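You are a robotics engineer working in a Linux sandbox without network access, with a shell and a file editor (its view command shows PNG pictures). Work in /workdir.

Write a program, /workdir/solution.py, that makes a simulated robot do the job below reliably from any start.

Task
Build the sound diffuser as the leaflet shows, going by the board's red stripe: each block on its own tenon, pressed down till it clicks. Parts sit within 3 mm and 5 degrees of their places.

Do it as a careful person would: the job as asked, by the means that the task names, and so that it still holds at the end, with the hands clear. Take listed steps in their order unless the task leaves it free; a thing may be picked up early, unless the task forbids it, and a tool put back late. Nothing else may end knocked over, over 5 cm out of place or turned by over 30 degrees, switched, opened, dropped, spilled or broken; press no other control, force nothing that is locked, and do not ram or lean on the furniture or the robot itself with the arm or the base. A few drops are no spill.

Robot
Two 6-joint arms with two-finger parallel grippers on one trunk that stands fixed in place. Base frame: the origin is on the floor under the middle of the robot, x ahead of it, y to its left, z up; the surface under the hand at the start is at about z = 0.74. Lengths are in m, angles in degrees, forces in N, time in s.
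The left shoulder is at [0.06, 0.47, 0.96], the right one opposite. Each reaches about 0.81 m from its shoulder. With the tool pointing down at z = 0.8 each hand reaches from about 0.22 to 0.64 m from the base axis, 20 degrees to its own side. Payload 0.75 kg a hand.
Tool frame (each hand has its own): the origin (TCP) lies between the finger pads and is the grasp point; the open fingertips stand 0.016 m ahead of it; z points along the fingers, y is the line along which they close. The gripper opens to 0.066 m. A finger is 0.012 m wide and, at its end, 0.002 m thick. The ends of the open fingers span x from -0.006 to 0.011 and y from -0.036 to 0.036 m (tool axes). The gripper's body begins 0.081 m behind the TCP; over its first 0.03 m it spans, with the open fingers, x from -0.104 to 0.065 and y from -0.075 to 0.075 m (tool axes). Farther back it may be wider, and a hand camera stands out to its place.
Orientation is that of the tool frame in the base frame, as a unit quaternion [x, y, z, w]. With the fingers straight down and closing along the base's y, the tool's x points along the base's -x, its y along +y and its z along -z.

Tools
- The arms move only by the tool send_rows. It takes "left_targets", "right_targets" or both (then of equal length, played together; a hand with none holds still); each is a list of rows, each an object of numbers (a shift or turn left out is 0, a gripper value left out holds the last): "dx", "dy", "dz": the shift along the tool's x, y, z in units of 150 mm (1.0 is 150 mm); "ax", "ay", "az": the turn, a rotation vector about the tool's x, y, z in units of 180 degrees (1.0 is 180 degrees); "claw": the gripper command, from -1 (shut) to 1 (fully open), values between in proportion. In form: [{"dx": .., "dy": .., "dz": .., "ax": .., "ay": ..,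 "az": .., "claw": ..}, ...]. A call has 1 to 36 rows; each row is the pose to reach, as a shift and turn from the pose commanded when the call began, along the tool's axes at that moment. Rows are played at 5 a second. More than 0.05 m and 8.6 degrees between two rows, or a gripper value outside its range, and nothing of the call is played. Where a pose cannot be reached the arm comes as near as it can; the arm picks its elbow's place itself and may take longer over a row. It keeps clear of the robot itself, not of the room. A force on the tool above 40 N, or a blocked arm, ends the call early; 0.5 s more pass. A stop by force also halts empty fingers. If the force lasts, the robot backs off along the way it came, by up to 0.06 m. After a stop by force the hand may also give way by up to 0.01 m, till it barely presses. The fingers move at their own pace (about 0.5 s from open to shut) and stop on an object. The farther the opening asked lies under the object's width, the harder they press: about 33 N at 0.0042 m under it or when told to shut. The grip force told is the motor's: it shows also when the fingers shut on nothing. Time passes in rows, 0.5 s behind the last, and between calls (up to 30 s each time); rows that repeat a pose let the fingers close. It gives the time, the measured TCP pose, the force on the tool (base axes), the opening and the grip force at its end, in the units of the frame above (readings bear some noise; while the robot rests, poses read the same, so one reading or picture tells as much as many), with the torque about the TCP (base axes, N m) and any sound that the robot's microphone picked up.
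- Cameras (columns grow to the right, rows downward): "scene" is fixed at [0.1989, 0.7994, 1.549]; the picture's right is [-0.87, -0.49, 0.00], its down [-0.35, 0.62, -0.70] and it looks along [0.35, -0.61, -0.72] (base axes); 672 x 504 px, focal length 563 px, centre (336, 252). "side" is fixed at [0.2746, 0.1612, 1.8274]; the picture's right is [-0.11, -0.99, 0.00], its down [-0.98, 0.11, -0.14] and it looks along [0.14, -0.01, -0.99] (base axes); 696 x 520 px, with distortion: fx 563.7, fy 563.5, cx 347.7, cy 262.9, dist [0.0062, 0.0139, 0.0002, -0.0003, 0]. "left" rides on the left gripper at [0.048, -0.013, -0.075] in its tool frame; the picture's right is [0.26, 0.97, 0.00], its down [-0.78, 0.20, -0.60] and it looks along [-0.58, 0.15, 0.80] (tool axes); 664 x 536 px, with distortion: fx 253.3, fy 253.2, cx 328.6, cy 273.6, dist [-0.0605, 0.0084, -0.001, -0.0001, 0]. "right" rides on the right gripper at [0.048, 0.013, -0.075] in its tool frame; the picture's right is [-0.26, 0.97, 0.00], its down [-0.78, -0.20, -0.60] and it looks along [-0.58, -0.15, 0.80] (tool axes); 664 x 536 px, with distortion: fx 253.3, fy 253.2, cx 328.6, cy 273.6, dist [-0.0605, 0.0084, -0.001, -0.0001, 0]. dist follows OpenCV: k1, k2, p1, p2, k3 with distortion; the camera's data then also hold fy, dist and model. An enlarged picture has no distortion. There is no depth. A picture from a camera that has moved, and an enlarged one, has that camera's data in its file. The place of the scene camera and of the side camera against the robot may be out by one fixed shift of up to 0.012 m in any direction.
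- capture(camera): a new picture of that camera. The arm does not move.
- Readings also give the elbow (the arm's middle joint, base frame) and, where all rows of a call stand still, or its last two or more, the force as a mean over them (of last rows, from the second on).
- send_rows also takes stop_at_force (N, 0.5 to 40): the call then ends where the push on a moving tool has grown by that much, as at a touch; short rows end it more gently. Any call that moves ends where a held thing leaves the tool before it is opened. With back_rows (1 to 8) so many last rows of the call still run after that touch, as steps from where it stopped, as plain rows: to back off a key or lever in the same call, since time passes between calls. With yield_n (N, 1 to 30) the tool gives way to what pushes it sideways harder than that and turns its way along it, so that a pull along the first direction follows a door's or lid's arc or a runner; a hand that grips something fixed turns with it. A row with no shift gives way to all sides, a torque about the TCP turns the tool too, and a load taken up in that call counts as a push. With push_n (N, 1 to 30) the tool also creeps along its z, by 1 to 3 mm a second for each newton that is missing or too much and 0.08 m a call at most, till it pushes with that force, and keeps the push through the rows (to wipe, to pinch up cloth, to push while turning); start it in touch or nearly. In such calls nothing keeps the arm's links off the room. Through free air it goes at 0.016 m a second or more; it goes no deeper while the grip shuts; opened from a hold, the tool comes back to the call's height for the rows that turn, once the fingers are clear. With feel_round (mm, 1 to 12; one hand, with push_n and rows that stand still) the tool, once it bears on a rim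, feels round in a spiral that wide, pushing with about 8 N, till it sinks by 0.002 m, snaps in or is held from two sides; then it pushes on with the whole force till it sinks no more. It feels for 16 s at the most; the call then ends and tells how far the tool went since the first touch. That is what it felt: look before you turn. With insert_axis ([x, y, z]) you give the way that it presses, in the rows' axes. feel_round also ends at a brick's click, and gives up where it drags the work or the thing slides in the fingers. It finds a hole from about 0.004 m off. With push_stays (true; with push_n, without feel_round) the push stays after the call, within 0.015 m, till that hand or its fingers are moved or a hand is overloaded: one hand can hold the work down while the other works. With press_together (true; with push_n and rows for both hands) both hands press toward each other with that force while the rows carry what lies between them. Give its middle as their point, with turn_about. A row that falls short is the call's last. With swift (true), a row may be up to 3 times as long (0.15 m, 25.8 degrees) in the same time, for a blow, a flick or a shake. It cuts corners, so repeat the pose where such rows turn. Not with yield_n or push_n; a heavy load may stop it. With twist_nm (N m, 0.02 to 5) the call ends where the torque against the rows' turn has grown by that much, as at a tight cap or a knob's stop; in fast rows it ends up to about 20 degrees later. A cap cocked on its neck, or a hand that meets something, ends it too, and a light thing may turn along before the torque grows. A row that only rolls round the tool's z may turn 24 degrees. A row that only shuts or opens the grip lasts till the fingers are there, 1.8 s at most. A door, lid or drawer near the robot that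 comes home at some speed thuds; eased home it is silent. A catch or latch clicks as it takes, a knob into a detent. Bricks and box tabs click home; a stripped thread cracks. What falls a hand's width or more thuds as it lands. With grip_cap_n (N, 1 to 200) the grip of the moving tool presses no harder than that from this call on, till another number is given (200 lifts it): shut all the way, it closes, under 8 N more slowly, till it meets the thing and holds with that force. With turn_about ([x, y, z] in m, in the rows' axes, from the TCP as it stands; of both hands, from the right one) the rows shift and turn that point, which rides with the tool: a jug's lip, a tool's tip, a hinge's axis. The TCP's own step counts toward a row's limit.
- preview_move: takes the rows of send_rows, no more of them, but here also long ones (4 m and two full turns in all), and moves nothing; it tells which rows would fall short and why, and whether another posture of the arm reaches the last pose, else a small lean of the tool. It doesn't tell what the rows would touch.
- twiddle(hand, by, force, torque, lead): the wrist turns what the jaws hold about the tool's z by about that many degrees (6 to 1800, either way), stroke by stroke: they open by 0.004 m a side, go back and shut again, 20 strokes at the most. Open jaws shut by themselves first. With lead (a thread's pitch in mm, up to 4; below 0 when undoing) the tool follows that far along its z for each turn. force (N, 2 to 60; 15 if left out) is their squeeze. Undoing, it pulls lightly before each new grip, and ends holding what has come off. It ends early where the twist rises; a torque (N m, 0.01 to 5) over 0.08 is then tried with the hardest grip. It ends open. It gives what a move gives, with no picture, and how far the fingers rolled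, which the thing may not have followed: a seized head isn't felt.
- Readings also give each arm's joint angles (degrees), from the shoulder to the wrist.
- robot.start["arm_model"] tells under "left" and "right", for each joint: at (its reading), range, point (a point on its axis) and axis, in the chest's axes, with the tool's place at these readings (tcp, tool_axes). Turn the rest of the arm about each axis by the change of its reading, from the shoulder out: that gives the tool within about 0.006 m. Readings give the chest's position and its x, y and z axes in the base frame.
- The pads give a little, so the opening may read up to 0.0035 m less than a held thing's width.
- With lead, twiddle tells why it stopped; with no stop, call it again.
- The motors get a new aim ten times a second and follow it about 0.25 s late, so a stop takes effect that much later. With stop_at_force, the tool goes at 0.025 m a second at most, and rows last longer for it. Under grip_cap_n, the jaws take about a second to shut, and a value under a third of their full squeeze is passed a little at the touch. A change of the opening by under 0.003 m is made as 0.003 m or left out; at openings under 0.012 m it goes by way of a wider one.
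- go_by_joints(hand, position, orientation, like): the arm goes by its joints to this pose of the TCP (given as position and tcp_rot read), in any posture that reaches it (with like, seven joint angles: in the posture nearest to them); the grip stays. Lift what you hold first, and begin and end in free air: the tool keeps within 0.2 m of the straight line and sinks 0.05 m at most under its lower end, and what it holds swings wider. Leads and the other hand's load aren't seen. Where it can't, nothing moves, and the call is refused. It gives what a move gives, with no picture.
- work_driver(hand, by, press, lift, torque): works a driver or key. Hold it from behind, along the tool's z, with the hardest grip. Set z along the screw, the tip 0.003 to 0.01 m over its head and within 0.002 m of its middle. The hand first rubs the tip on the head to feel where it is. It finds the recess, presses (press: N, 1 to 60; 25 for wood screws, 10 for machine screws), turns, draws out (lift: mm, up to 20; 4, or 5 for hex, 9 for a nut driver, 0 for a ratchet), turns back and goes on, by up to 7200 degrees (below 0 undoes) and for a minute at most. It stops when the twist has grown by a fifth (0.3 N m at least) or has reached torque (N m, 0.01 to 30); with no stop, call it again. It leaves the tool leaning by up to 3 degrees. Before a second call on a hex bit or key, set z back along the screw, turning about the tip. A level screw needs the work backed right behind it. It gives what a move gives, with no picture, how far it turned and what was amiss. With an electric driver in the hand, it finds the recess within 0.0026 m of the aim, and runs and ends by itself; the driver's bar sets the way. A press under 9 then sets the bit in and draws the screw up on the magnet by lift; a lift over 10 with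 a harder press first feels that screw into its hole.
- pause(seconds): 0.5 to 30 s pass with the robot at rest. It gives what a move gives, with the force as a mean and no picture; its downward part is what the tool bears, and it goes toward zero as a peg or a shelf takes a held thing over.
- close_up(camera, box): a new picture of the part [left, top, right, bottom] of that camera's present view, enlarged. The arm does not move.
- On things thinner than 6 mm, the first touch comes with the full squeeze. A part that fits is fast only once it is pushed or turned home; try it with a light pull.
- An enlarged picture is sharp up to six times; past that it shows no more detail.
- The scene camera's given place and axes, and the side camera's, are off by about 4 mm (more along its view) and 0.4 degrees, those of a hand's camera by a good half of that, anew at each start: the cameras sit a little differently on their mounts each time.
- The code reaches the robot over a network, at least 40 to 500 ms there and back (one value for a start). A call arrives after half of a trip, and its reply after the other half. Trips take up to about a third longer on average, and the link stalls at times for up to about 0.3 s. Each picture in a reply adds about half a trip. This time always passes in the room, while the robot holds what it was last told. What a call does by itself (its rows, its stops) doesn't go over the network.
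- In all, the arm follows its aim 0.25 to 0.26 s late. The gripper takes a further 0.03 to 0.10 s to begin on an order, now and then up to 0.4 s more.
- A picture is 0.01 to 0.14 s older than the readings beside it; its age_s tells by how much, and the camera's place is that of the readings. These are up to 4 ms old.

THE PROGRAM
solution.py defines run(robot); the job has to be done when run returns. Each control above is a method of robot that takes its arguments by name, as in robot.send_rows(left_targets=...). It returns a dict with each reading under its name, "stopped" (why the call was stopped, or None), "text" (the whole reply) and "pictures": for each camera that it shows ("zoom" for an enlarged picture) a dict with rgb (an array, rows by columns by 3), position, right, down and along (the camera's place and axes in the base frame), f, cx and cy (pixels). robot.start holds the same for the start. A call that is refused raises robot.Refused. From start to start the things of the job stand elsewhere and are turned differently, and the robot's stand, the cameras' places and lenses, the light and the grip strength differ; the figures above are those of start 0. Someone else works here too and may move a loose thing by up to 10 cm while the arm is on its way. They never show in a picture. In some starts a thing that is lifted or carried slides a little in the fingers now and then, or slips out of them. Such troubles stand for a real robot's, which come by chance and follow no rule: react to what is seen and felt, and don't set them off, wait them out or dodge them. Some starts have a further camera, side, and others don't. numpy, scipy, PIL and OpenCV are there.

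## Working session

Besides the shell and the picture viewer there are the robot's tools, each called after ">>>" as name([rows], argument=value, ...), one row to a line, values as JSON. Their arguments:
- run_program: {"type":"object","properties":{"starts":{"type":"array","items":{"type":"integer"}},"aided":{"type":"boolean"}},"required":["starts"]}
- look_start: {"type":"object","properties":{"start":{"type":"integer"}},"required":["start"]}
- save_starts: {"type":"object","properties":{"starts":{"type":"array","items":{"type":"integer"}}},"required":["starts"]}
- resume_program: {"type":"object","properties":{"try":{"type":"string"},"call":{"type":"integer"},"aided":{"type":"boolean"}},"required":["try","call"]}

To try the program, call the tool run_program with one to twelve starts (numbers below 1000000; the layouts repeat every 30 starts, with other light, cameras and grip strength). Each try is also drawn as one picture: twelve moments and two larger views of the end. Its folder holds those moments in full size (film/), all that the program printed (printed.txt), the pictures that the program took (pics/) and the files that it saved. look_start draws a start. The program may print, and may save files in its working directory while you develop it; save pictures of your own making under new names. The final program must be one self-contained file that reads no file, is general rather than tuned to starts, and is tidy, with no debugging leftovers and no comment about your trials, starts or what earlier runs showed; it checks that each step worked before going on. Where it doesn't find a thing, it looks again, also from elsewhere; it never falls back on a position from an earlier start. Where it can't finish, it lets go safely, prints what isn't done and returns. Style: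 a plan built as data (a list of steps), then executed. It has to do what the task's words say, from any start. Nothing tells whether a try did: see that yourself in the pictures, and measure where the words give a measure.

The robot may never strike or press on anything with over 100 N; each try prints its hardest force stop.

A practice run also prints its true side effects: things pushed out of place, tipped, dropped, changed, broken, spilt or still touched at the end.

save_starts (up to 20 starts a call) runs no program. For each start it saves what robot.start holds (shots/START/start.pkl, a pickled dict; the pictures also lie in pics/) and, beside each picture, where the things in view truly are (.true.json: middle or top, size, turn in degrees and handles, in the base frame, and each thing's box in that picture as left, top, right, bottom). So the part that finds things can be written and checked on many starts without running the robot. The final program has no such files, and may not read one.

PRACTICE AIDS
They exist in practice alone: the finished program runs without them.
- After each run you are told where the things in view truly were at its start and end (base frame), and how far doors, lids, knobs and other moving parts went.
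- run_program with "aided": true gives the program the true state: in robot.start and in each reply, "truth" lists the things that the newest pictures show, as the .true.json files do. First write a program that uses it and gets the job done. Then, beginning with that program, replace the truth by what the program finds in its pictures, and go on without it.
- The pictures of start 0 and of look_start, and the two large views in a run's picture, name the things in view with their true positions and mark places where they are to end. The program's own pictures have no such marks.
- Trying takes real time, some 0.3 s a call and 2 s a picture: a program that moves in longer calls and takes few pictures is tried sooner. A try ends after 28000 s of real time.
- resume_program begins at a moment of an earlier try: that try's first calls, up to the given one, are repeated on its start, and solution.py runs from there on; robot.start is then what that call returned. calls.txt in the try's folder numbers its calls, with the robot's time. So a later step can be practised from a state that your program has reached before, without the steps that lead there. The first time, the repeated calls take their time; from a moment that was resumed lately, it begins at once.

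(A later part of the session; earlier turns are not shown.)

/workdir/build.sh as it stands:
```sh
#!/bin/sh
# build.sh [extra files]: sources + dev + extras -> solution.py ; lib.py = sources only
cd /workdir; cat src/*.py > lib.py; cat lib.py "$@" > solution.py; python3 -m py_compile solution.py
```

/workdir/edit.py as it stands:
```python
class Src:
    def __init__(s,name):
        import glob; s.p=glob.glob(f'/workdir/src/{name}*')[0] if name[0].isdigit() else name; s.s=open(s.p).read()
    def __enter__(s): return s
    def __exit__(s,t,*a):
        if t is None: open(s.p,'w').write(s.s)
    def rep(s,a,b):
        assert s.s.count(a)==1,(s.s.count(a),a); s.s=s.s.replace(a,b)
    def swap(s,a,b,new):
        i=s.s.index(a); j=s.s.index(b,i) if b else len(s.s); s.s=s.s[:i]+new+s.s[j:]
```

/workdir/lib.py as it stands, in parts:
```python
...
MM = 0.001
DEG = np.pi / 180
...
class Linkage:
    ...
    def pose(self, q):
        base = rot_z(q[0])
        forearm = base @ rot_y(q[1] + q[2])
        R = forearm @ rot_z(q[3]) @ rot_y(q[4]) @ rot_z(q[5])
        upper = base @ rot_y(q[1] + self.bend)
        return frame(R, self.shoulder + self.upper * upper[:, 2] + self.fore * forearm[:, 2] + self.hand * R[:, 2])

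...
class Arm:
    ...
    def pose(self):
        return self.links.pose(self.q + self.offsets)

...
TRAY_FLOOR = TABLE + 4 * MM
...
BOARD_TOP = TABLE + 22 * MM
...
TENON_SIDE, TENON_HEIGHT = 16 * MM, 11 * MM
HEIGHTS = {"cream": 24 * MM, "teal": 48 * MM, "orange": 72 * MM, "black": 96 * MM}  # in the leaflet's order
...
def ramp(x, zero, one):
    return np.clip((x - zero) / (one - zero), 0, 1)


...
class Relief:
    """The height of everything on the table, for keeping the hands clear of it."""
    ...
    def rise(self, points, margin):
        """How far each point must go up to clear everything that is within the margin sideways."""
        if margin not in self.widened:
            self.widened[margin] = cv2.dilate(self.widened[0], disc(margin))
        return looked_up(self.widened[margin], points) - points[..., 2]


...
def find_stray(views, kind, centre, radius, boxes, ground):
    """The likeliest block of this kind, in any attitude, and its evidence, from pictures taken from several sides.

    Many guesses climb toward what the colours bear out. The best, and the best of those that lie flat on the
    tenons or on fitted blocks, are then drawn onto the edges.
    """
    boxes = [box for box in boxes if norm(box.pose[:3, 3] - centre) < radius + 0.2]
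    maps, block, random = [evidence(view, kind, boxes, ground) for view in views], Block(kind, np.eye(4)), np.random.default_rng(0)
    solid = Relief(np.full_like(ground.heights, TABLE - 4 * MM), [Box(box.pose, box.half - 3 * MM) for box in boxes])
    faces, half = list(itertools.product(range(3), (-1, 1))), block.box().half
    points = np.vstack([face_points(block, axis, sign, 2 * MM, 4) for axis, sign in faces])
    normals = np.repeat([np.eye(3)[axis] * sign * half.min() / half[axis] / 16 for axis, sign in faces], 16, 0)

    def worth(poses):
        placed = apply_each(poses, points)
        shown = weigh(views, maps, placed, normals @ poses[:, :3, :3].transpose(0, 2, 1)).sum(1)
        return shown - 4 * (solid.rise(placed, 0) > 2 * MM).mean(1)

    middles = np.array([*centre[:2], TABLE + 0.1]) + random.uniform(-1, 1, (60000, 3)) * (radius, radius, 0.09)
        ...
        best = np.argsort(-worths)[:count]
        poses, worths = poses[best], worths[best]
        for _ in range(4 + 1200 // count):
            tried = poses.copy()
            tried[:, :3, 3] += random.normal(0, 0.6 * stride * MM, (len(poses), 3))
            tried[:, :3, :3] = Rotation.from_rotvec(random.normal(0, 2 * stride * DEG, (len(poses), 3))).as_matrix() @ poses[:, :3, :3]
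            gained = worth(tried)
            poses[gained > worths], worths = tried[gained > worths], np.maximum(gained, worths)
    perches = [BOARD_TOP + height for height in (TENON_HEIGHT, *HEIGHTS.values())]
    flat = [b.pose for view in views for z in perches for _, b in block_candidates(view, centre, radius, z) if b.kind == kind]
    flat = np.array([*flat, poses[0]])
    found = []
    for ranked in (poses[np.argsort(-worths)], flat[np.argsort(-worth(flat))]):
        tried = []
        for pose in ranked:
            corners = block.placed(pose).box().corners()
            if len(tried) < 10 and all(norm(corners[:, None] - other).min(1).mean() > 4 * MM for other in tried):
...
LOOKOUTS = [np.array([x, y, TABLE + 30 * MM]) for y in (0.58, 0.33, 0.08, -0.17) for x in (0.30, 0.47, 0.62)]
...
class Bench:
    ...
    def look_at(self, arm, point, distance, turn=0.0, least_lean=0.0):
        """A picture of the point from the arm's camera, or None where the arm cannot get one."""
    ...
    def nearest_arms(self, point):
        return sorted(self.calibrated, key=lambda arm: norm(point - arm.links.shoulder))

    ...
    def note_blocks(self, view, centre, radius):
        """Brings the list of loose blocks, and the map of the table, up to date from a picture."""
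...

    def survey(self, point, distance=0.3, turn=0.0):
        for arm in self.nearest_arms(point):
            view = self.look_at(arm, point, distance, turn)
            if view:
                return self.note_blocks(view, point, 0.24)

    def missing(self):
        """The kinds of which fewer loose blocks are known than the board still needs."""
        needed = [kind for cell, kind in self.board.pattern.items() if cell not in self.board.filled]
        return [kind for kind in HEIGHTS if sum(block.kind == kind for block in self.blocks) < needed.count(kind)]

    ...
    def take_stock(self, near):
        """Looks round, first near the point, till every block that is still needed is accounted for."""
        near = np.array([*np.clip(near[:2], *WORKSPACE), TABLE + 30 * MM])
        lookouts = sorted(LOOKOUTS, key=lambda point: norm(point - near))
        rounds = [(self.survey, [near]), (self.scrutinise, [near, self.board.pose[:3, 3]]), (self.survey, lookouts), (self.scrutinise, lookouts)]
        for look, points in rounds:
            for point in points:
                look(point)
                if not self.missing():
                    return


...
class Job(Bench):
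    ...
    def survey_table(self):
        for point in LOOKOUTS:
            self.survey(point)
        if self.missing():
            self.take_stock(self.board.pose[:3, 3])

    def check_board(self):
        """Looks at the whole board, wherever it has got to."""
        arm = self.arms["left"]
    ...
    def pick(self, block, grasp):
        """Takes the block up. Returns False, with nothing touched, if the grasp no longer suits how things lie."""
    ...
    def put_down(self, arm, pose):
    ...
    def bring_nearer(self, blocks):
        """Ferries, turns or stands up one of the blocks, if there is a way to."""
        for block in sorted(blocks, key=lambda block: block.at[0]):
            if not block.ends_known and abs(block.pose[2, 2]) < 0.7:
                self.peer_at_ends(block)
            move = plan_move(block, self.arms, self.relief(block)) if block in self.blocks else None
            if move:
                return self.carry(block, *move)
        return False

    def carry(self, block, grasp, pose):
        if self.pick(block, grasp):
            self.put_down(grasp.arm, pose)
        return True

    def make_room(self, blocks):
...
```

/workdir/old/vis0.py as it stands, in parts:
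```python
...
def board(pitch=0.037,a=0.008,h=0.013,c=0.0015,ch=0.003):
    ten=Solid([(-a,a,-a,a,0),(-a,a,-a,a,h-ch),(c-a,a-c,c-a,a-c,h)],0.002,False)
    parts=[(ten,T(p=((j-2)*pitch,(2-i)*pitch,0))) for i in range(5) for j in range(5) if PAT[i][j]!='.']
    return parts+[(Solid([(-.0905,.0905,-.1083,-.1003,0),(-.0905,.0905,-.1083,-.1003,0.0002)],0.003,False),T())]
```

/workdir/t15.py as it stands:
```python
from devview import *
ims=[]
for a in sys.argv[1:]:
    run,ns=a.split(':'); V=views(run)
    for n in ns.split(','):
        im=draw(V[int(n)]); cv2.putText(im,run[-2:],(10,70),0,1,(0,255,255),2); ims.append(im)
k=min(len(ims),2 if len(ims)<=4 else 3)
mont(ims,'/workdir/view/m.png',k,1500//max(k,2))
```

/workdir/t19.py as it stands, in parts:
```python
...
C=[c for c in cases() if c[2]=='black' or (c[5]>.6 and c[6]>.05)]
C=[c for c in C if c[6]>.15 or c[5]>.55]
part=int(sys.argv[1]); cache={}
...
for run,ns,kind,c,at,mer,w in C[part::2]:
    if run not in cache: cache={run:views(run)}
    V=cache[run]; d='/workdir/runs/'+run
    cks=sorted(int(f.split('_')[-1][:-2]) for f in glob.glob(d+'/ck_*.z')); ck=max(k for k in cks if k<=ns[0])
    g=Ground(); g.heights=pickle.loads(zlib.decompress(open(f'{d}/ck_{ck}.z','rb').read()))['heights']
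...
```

```bash
cd /workdir && sed -i 's/    if run not in cache:/    if run<"032_start61" or not glob.glob("\/workdir\/runs\/"+run+"\/ck_*"): continue\n    if run not in cache:/; s/ck=max(k for k in cks if k<=ns\[0\])/ck=max([cks[0]]+[k for k in cks if k<=ns[0]])/' t19.py && (timeout 560 python3 t19.py 0 > /tmp/a.txt 2>&1 & timeout 560 python3 t19.py 1 > /tmp/b.txt 2>&1; wait; sort /tmp/a.txt /tmp/b.txt | sed 's/_start/_/')
```

```text
032_61 111 black was [0.18 0.17 0.77] m0.56 w0.36 now [0.186, 0.178, 0.775] m0.51 w0.36 t93 d11
032_61 117 black was [0.18 0.23 0.78] m0.43 w0.38 now [0.194, 0.234, 0.775] m0.35 w0.26 t92 d13
032_61 129 black was [0.18 0.22 0.78] m0.41 w0.36 now [0.182, 0.23, 0.776] m0.43 w0.32 t92 d8
032_61 165 black was [0.18 0.12 0.76] m0.45 w0.31 now [0.183, 0.178, 0.753] m0.47 w-0.02 t88 d62
032_61 171 black was [0.18 0.21 0.78] m0.39 w0.39 now [0.182, 0.211, 0.781] m0.39 w0.35 t84 d1
032_61 177 black was [0.19 0.25 0.78] m0.41 w0.28 now [0.187, 0.248, 0.779] m0.41 w0.28 t83 d1
032_61 183 black was [0.18 0.23 0.78] m0.43 w0.31 now [0.181, 0.237, 0.779] m0.42 w0.27 t87 d2
032_61 189 black was [0.28 0.09 0.93] m0.62 w0.02 now [0.626, 0.082, 0.905] m0.44 w-0.08 t8 d346
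032_62 1009 orange was [0.51 0.32 0.77] m0.75 w0.08 now [0.494, 0.318, 0.776] m0.54 w0.07 t129 d23
032_62 537 orange was [0.32 0.17 0.8 ] m0.83 w0.49 now [0.317, 0.167, 0.797] m0.83 w0.47 t119 d1
032_62 572 orange was [0.31 0.17 0.8 ] m0.75 w0.81 now [0.312, 0.167, 0.797] m0.75 w0.77 t68 d0
032_62 604 orange was [0.29 0.18 0.79] m0.72 w0.85 now [0.293, 0.177, 0.791] m0.69 w0.86 t103 d2
032_64 333 cream was [0.36 0.14 0.78] m0.89 w0.53 now [0.357, 0.137, 0.78] m0.90 w0.54 t93 d1
032_67 1024 black was [0.36 0.32 0.88] m0.22 w0.28 now [0.374, 0.327, 0.904] m0.73 w0.19 t1 d27
032_67 1030 black was [0.37 0.32 0.89] m0.19 w0.35 now [0.374, 0.327, 0.904] m0.75 w0.19 t1 d17
032_67 1036 black was [0.42 0.34 0.83] m0.12 w0.39 now [0.374, 0.327, 0.904] m0.75 w0.21 t0 d91
032_67 1042 black was [0.39 0.32 0.86] m0.20 w0.33 now [0.374, 0.327, 0.905] m0.72 w0.13 t0 d48
032_67 1076 black was [0.42 0.33 0.83] m0.17 w0.26 now [0.374, 0.327, 0.904] m0.76 w0.16 t1 d85
032_67 1088 black was [0.43 0.32 0.78] m0.14 w0.21 now [0.647, 0.375, 0.915] m0.32 w-0.00 t10 d257
032_67 1094 black was [0.39 0.34 0.86] m0.18 w0.23 now [0.374, 0.328, 0.904] m0.74 w0.09 t0 d47
032_67 1106 black was [0.19 0.23 0.84] m0.12 w0.19 now [0.192, 0.258, 0.79] m0.28 w0.14 t98 d63
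032_67 1118 black was [0.45 0.32 0.79] m0.22 w0.26 now [0.457, 0.332, 0.781] m0.28 w0.23 t96 d17
032_67 1136 black was [0.44 0.43 0.91] m0.57 w0.02 now [0.49, 0.41, 0.914] m0.47 w0.02 t108 d55
032_67 1142 black was [ 0.42 -0.12  0.9 ] m0.57 w0.11 now [0.434, -0.122, 0.89] m0.50 w0.10 t75 d18
032_67 1155 black was [0.39 0.04 0.92] m0.48 w0.22 now [0.414, 0.043, 0.915] m0.47 w0.28 t102 d28
032_67 1169 black was [0.44 0.03 0.91] m0.43 w0.23 now [0.44, 0.03, 0.907] m0.50 w0.27 t108 d3
032_67 1176 black was [ 0.38 -0.16  0.91] m0.50 w0.16 now [0.396, -0.169, 0.897] m0.48 w0.13 t85 d19
032_67 1207 black was [0.4  0.32 0.87] m0.25 w0.22 now [0.374, 0.328, 0.904] m0.78 w0.11 t0 d43
032_67 1245 black was [0.37 0.33 0.91] m0.49 w0.18 now [0.377, 0.326, 0.907] m0.53 w0.18 t174 d6
032_67 1364 black was [0.4  0.32 0.87] m0.26 w0.23 now [0.374, 0.327, 0.904] m0.79 w0.11 t0 d44
032_67 1476 black was [ 0.36 -0.17  0.91] m0.56 w0.15 now [0.364, -0.188, 0.893] m0.53 w0.10 t87 d25
032_67 1601 black was [0.36 0.4  0.92] m0.65 w0.06 now [0.302, 0.433, 0.904] m0.38 w0.06 t130 d69
032_67 1618 black was [0.38 0.3  0.89] m0.32 w0.23 now [0.376, 0.323, 0.904] m0.59 w0.10 t1 d24
032_67 1624 black was [0.37 0.32 0.9 ] m0.19 w0.25 now [0.373, 0.328, 0.904] m0.72 w0.13 t1 d15
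032_67 1636 black was [0.36 0.32 0.87] m0.18 w0.32 now [0.374, 0.328, 0.904] m0.74 w0.11 t0 d38
032_67 1896 black was [ 0.54 -0.39  0.78] m0.19 w0.41 now [0.533, -0.411, 0.793] m0.28 w0.25 t85 d25
032_67 483 teal was [0.3  0.32 0.8 ] m0.83 w0.85 now [0.304, 0.32, 0.796] m0.83 w0.83 t68 d0
032_68 351 teal was [ 0.43 -0.14  0.77] m0.75 w0.95 now [0.43, -0.145, 0.766] m0.75 w0.97 t97 d1
032_68 576 teal was [ 0.4  -0.15  0.77] m0.80 w0.08 now [0.397, -0.149, 0.766] m0.80 w0.74 t78 d1
032_68 698 orange was [0.53 0.44 0.79] m0.74 w0.18 now [0.528, 0.439, 0.786] m0.75 w0.16 t148 d0
032_69 128 teal was [0.42 0.14 0.9 ] m0.76 w0.07 now [0.429, 0.129, 0.877] m0.82 w0.07 t86 d21
032_69 369 cream was [0.35 0.27 0.78] m0.87 w0.57 now [0.347, 0.271, 0.78] m0.87 w0.56 t151 d0
032_70 475 orange was [0.32 0.32 0.8 ] m0.70 w0.53 now [0.316, 0.315, 0.797] m0.73 w0.52 t2 d1
032_71 919 black was [0.33 0.1  0.77] m0.73 w0.50 now [0.334, 0.097, 0.769] m0.70 w0.33 t110 d1
032_71 936 black was [0.33 0.1  0.77] m0.71 w0.47 now [0.333, 0.097, 0.77] m0.65 w0.21 t86 d1
59
59
```

```bash
cd /workdir && grep -n "survey_table" runs/032_start69/log.txt | head -1; sed -n '/survey_table/,/DROPPED/p' runs/032_start69/log.txt | grep -v "move [lr]\|follow" | cut -c1-330 | head -50; grep -c scrutinise runs/0[12]*/log.txt | grep -v ":0" | tr '\n' ' '
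```

```text
68: survey_table() #56 t90
 survey_table() #56 t90
    find_blocks -> (<cream [0.454, 0.422, 0.753] tilt0 m0.83 e0>) 
   note_blocks -> v60 cream1 teal0 orange0 black0 
    find_blocks -> (<teal [0.513, 0.57, 0.767] tilt1 m0.99 e0>, <cream [0.447, 0.568, 0.755] tilt0 m0.97 e0>, <orange [0.521, 0.426, 0.777] tilt1 m0.96 e0>, <cream [0.451, 0.492, 0.752] tilt0 m0.96 e0>, <black [0.65, 0.577, 0.788] tilt0 m0.95 e0>, <orange [0.582, 0.572, 0.778] tilt0 m0.89 e0>, <teal [0.518, 0.499, 0.765] tilt1 m
   note_blocks -> v62 cream3 teal2 orange2 black1 
    find_blocks -> (<black [0.584, 0.502, 0.791] tilt1 m0.98 e0>) 
   note_blocks -> v64 cream3 teal2 orange2 black2 
    find_blocks -> () 
   note_blocks -> v66 cream3 teal2 orange2 black2 
    find_blocks -> () 
   note_blocks -> v68 cream3 teal2 orange2 black2 
    find_blocks -> (<black [0.588, 0.429, 0.791] tilt1 m0.94 e0>) 
   note_blocks -> v70 cream3 teal2 orange2 black3 
    find_blocks -> (<orange [0.541, -0.126, 0.778] tilt0 m0.94 e0>, <cream [0.472, 0.021, 0.756] tilt0 m0.91 e0>, <cream [0.471, -0.05, 0.756] tilt0 m0.87 e0>, <orange [0.539, -0.05, 0.781] tilt0 m0.66 e0>) 
   note_blocks -> v72 cream5 teal2 orange4 black3 
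    find_blocks -> (<orange [0.606, 0.018, 0.779] tilt0 m0.97 e0>, <black [0.605, -0.052, 0.79] tilt0 m0.95 e0>, <teal [0.539, 0.02, 0.767] tilt0 m0.90 e0>, <black [0.605, -0.124, 0.791] tilt0 m0.89 e0>) 
   note_blocks -> v74 cream5 teal3 orange5 black5 cpu1.0
    find_blocks -> () 
   note_blocks -> v76 cream5 teal3 orange5 black5 
    find_blocks -> () 
   note_blocks -> v79 cream5 teal3 orange5 black5 
    find_blocks -> () cpu1.1
   note_blocks -> v81 cream5 teal3 orange5 black5 cpu1.2
    find_blocks -> () 
   note_blocks -> v83 cream5 teal3 orange5 black5 
  take_stock([0.351, 0.218, 0.762]) #83 t133
     find_blocks -> () 
    note_blocks -> v86 cream5 teal3 orange5 black5 
   scrutinise([0.351, 0.218, 0.77]) #86 t138
      find_blocks -> () 
     note_blocks -> v88 cream5 teal3 orange5 black5 
      find_blocks -> () 
     note_blocks -> v90 cream5 teal3 orange5 black5 
      find_blocks -> () 
     note_blocks -> v92 cream5 teal3 orange5 black5 
     find_stray -> (<teal [0.322, 0.05, 0.823] tilt65 m0.35 e0>, 0) cpu1.6
   scrutinise([0.351, 0.218, 0.762]) #92 t151
      find_blocks -> () 
     note_blocks -> v94 cream5 teal3 orange5 black5 
      find_blocks -> () 
     note_blocks -> v96 cream5 teal3 orange5 black5 
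      find_blocks -> () 
     note_blocks -> v98 cream5 teal3 orange5 black5 
     find_stray -> (<teal [0.325, 0.06, 0.835] tilt62 m0.36 e0>, 0) cpu1.7
     find_blocks -> () 
    note_blocks -> v100 cream5 teal3 orange5 black5 
     find_blocks -> () 
    note_blocks -> v102 cream5 teal3 orange5 black5 
     find_blocks -> () 
    note_blocks -> v104 cream5 teal3 orange5 black5 
runs/024_start17/log.txt:102 runs/024_start18/log.txt:9 runs/024_start19/log.txt:4 runs/024_start20/log.txt:2 runs/024_start22/log.txt:1 runs/024_start23/log.txt:3 runs/024_start24/log.txt:1 runs/024_start25/log.txt:1 runs/024_start26/log.txt:1 runs/024_start27/log.txt:5 runs/024_start28/log.txt:1 runs/024_start29/log.txt:1 runs/025_start17/log.txt:2 runs/026_start20/log.txt:14 runs/028_start22/log.txt:61 runs/029_start20/log.txt:2 
```

```bash
cd /workdir && sed -n '/survey_table/,/DROPPED/p' runs/032_start69/log.txt | grep -v "move [lr]\|follow\|find_blocks -> ()\|note_bl" | cut -c1-200 | tail -n +8 | head -20; grep -n "find_blocks -> (<teal" runs/032_start69/log.txt | cut -c1-150 | head; python3 t15.py 032_start69:72,74,76,79,81,83
```

```text
  take_stock([0.351, 0.218, 0.762]) #83 t133
   scrutinise([0.351, 0.218, 0.77]) #86 t138
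     find_stray -> (<teal [0.322, 0.05, 0.823] tilt65 m0.35 e0>, 0) cpu1.6
   scrutinise([0.351, 0.218, 0.762]) #92 t151
     find_stray -> (<teal [0.325, 0.06, 0.835] tilt62 m0.36 e0>, 0) cpu1.7
   scrutinise([0.3, 0.33, 0.77]) #125 t217
     find_stray -> (<teal [0.421, 0.138, 0.895] tilt79 m0.76 e0>, 0.06673) cpu1.5
 fit_block((0, 4)) #132 t232
  pick(<cream [0.447, 0.568, 0.756] tilt0 m0.91 e1>, <G left skew0 cost0.0>) #132 t232
   pick -> True 
  seat_block((0, 4)) #141 t247
   pass_edge(left, (0, 4), [[0.0, 0.0, 0.0] y90.0 t0.0], 0.011, True) #142 t253
      gauge -> [[4.2, -0.1, 14.4] y179.8 t179.0] before0.00 sup0.80 fits117 
     sight_seat -> ([[257.0, 269.9, 788.3] y13.6 t179.3], [ -3.92   1.09 -32.5   -0.05   0.55  -0.34]) 
      gauge -> [[4.2, -0.1, 14.4] y179.8 t179.0] before0.79 sup0.79 fits1 
     sight_seat -> ([[256.8, 270.0, 787.8] y13.6 t179.4], [ -1.21   1.13 -21.18  -0.04   0.1   -0.09]) 
    pass_edge -> [[256.8, 270.0, 787.8] y13.6 t179.4] 
     gauge -> [[4.3, -0.1, 14.4] y179.8 t179.3] before0.73 sup0.83 fits1 
    sight_seat -> ([[256.2, 269.9, 787.2] y13.5 t178.8], [-0.1   0.16 -0.84  0.21 -1.64 -0.17]) 
  press_home((0, 4)) #151 t262
14:   find_blocks -> (<teal [0.518, 0.503, 0.764] tilt1 m1.00 e0>, <black [0.59, 0.435, 0.788] tilt0 m0.97 e0>, <black [0.585, 0.507, 0.79] tilt0 m0.9
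75:    find_blocks -> (<teal [0.513, 0.57, 0.767] tilt1 m0.99 e0>, <cream [0.447, 0.568, 0.755] tilt0 m0.97 e0>, <orange [0.521, 0.426, 0.777] tilt1 m
372:     find_blocks -> (<teal [0.282, -0.043, 0.755] tilt90 m0.98 e0>) 
```

View /workdir/view/m.png

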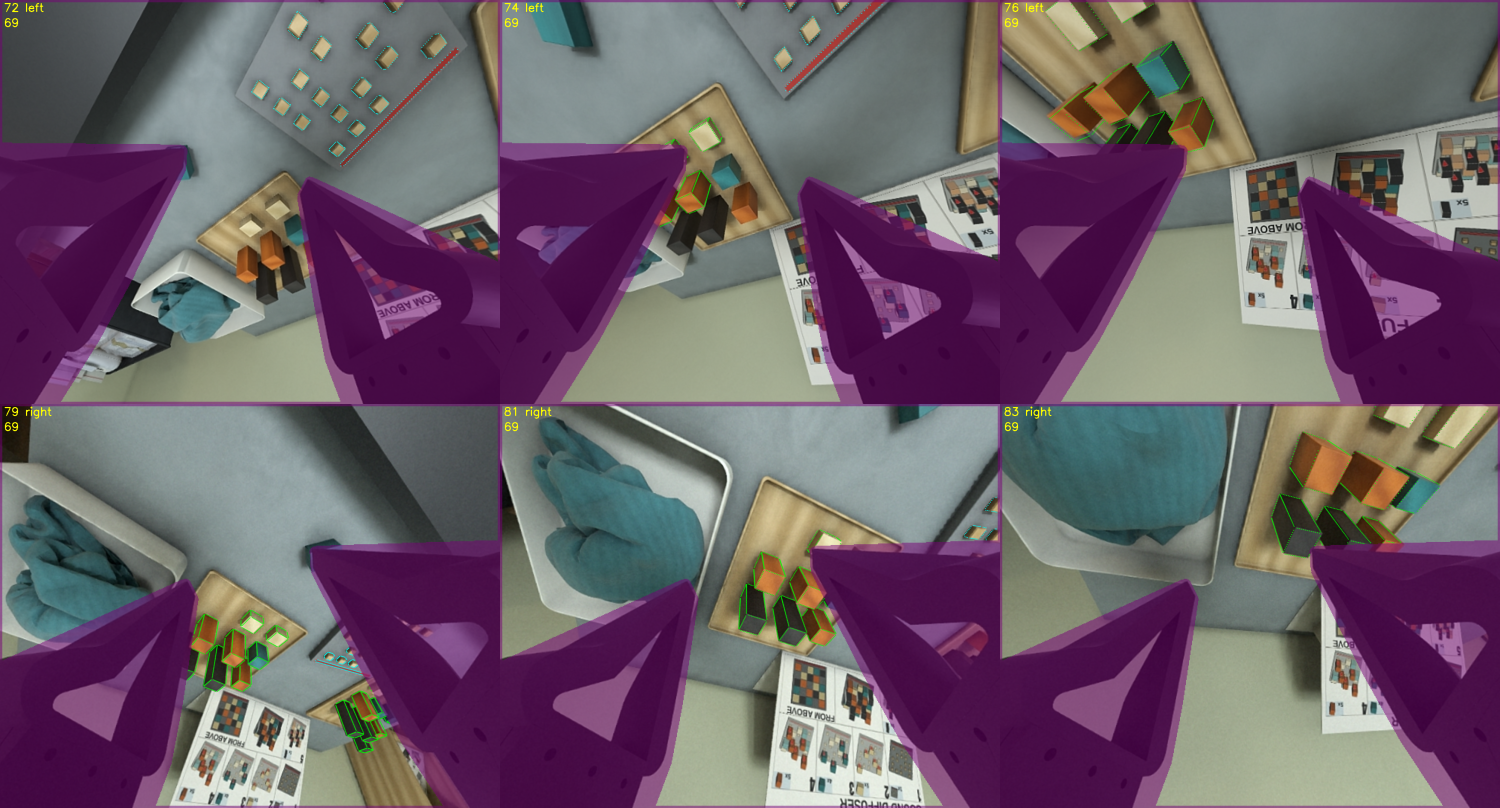

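```bash
cd /workdir && python3 - <<'E'
from edit import *
with Src('62') as f:
    f.rep("""        return shown - 4 * (solid.rise(placed, 0) > 2 * MM).mean(1)
""","""        afloat = ramp(-support.rise(placed, 5 * MM).max(1), 12 * MM, 30 * MM)
        return shown - 4 * (solid.rise(placed, 0) > 2 * MM).mean(1) - afloat
""")
    f.rep("""    faces, half = list""","""    support = Relief(ground.heights, boxes)
    faces, half = list""")
with Src('70') as f:
    f.swap("    def survey(self", "    def missing(", '''    def survey(self, point, turns=(0,)):
        for arm, turn in itertools.product(self.nearest_arms(point), turns):
            view = self.look_at(arm, point, 0.3, turn)
            if view:
                return self.note_blocks(view, point, 0.24)

    def survey_askance(self, point):
        """Looks with the hand rolled, so that the fingers hide other spots."""
        self.survey(point, (80 * DEG, -80 * DEG, 0))

''')
    f.rep("""        rounds = [(self.survey, [near]), (self.scrutinise, [near, self.board.pose[:3, 3]]), (self.survey, lookouts), (self.scrutinise, lookouts)]
""","""        likely = [near, self.board.pose[:3, 3]]
        rounds = [(self.survey, [near]), (self.scrutinise, likely), (self.survey_askance, lookouts), (self.scrutinise, lookouts)]
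""")
with Src('80') as f:
    f.rep("""            self.survey(point)
        if self.missing():
""","""            self.survey(point)
        for point in LOOKOUTS:
            if self.missing():
                self.survey_askance(point)
        if self.missing():
""")
    f.rep("""            if move:
                return self.carry(block, *move)
        return False

    def carry(self, block, grasp, pose):
        if self.pick(block, grasp):
            self.put_down(grasp.arm, pose)
        return True
""","""            if move:
                self.carry(block, *move)
                return True
        return False

    def carry(self, block, grasp, pose):
        if self.pick(block, grasp):
            self.put_down(grasp.arm, pose)
""")
    f.rep("""                return self.carry(block, *move)
            shove""","""                self.carry(block, *move)
                return True
            shove""")
E
./build.sh dev.py; grep -n "self.survey" src/*; sed -i 's/run<"032_start61" or //' t19.py; sed -i 's/^C=\[c for c in C if c\[6\]>.15 or c\[5\]>.55\]/C=[c for c in C if c[5]>.6 or "67" in c[0] and c[1][0]<1080]/' t19.py;  (timeout 560 python3 t19.py 0 > /tmp/a.txt 2>&1 & timeout 560 python3 t19.py 1 > /tmp/b.txt 2>&1; wait; sort /tmp/a.txt /tmp/b.txt | sed 's/_start/_/')
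```

```text
src/70_bench.py:143:        self.survey(point, (80 * DEG, -80 * DEG, 0))
src/70_bench.py:172:        rounds = [(self.survey, [near]), (self.scrutinise, likely), (self.survey_askance, lookouts), (self.scrutinise, lookouts)]
src/80_job.py:56:            self.survey(np.array([ahead, y + aside, TABLE + 30 * MM]))
src/80_job.py:60:            self.survey(point)
src/80_job.py:63:                self.survey_askance(point)
024_18 1107 black was [ 0.41 -0.05  0.77] m0.70 w0.29 now [0.412, -0.051, 0.769] m0.66 w0.27 t78 d2
024_18 895 black was [0.49 0.02 0.78] m0.78 w0.58 now [0.487, 0.02, 0.775] m0.76 w0.57 t67 d1
024_18 901 black was [0.42 0.04 0.85] m0.62 w0.11 now [0.427, 0.031, 0.841] m0.64 w0.11 t127 d9
024_19 305 teal was [0.41 0.21 0.79] m0.77 w0.88 now [0.41, 0.21, 0.785] m0.77 w0.88 t88 d0
024_19 332 teal was [0.41 0.2  0.78] m0.86 w0.86 now [0.415, 0.203, 0.78] m0.86 w0.85 t89 d0
024_19 348 teal was [0.41 0.2  0.78] m0.88 w0.86 now [0.414, 0.203, 0.78] m0.88 w0.86 t90 d0
024_20 476 teal was [0.39 0.2  0.79] m0.73 w0.78 now [0.394, 0.196, 0.787] m0.73 w0.66 t103 d0
024_22 267 cream was [0.31 0.13 0.77] m0.94 w0.56 now [0.312, 0.132, 0.774] m0.94 w0.56 t175 d0
024_23 1031 black was [0.34 0.16 0.87] m0.65 w0.47 now [0.345, 0.161, 0.872] m0.65 w0.30 t79 d1
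024_23 852 black was [ 0.35 -0.07  0.76] m0.91 w0.21 now [0.358, -0.068, 0.762] m0.58 w0.17 t93 d11
024_25 122 cream was [0.26 0.1  0.79] m0.87 w0.40 now [0.259, 0.101, 0.788] m0.87 w0.41 t89 d1
024_28 221 cream was [0.32 0.04 0.78] m0.88 w0.27 now [0.32, 0.039, 0.776] m0.88 w0.27 t175 d0
024_29 104 cream was [0.42 0.25 0.77] m0.71 w0.14 now [0.417, 0.253, 0.774] m0.72 w0.31 t36 d2
032_60 423 teal was [ 0.44 -0.03  0.76] m0.70 w1.04 now [0.439, -0.026, 0.762] m0.71 w1.04 t86 d0
032_61 189 black was [0.28 0.09 0.93] m0.62 w0.02 now [0.574, -0.109, 0.843] m0.39 w-0.07 t5 d364
032_62 1009 orange was [0.51 0.32 0.77] m0.75 w0.08 now [0.514, 0.322, 0.763] m0.93 w0.09 t93 d3
032_62 537 orange was [0.32 0.17 0.8 ] m0.83 w0.49 now [0.317, 0.167, 0.797] m0.83 w0.47 t119 d0
032_62 572 orange was [0.31 0.17 0.8 ] m0.75 w0.81 now [0.312, 0.167, 0.797] m0.74 w0.77 t68 d0
032_62 604 orange was [0.29 0.18 0.79] m0.72 w0.85 now [0.293, 0.177, 0.791] m0.69 w0.86 t103 d2
032_64 333 cream was [0.36 0.14 0.78] m0.89 w0.53 now [0.357, 0.137, 0.78] m0.91 w0.54 t86 d1
032_67 1024 black was [0.36 0.32 0.88] m0.22 w0.28 now [0.374, 0.327, 0.904] m0.73 w0.19 t1 d27
032_67 1030 black was [0.37 0.32 0.89] m0.19 w0.35 now [0.374, 0.327, 0.904] m0.75 w0.19 t1 d17
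032_67 1036 black was [0.42 0.34 0.83] m0.12 w0.39 now [0.374, 0.327, 0.904] m0.75 w0.21 t0 d91
032_67 1042 black was [0.39 0.32 0.86] m0.20 w0.33 now [0.374, 0.327, 0.905] m0.72 w0.13 t0 d48
032_67 1076 black was [0.42 0.33 0.83] m0.17 w0.26 now [0.374, 0.327, 0.904] m0.76 w0.16 t1 d85
032_67 1601 black was [0.36 0.4  0.92] m0.65 w0.06 now [0.369, 0.414, 0.847] m0.65 w0.01 t46 d71
032_67 483 teal was [0.3  0.32 0.8 ] m0.83 w0.85 now [0.304, 0.32, 0.796] m0.83 w0.83 t112 d0
032_68 351 teal was [ 0.43 -0.14  0.77] m0.75 w0.95 now [0.43, -0.145, 0.766] m0.75 w0.97 t97 d1
032_68 576 teal was [ 0.4  -0.15  0.77] m0.80 w0.08 now [0.397, -0.149, 0.766] m0.80 w0.74 t102 d1
032_68 698 orange was [0.53 0.44 0.79] m0.74 w0.18 now [0.528, 0.439, 0.787] m0.75 w0.15 t31 d1
032_69 128 teal was [0.42 0.14 0.9 ] m0.76 w0.07 now [0.491, 0.471, 0.813] m0.47 w-0.12 t87 d349
032_69 369 cream was [0.35 0.27 0.78] m0.87 w0.57 now [0.347, 0.271, 0.78] m0.87 w0.56 t151 d0
032_70 475 orange was [0.32 0.32 0.8 ] m0.70 w0.53 now [0.316, 0.315, 0.797] m0.73 w0.52 t2 d1
032_71 919 black was [0.33 0.1  0.77] m0.73 w0.50 now [0.334, 0.097, 0.769] m0.73 w0.33 t110 d1
032_71 936 black was [0.33 0.1  0.77] m0.71 w0.47 now [0.333, 0.097, 0.77] m0.75 w0.38 t70 d1
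35
35
```

```bash
cd /workdir && python3 - <<'E'
from edit import *
with Src('62') as f:
    f.rep("perches = [BOARD_TOP + height for height in (TENON_HEIGHT, *HEIGHTS.values())]", "perches = [TRAY_FLOOR, *(BOARD_TOP + height for height in (TENON_HEIGHT, *HEIGHTS.values()))]")
    f.rep("those that lie flat on the\n    tenons or on fitted blocks,", "those that lie flat on the\n    ground, the tenons or a fitted block,")
E
./build.sh dev.py; df -h /workdir | tail -1; du -sh runs
```

```text
/dev/vda        252G  8.5G   73G  11% /
6.7G	runs
```

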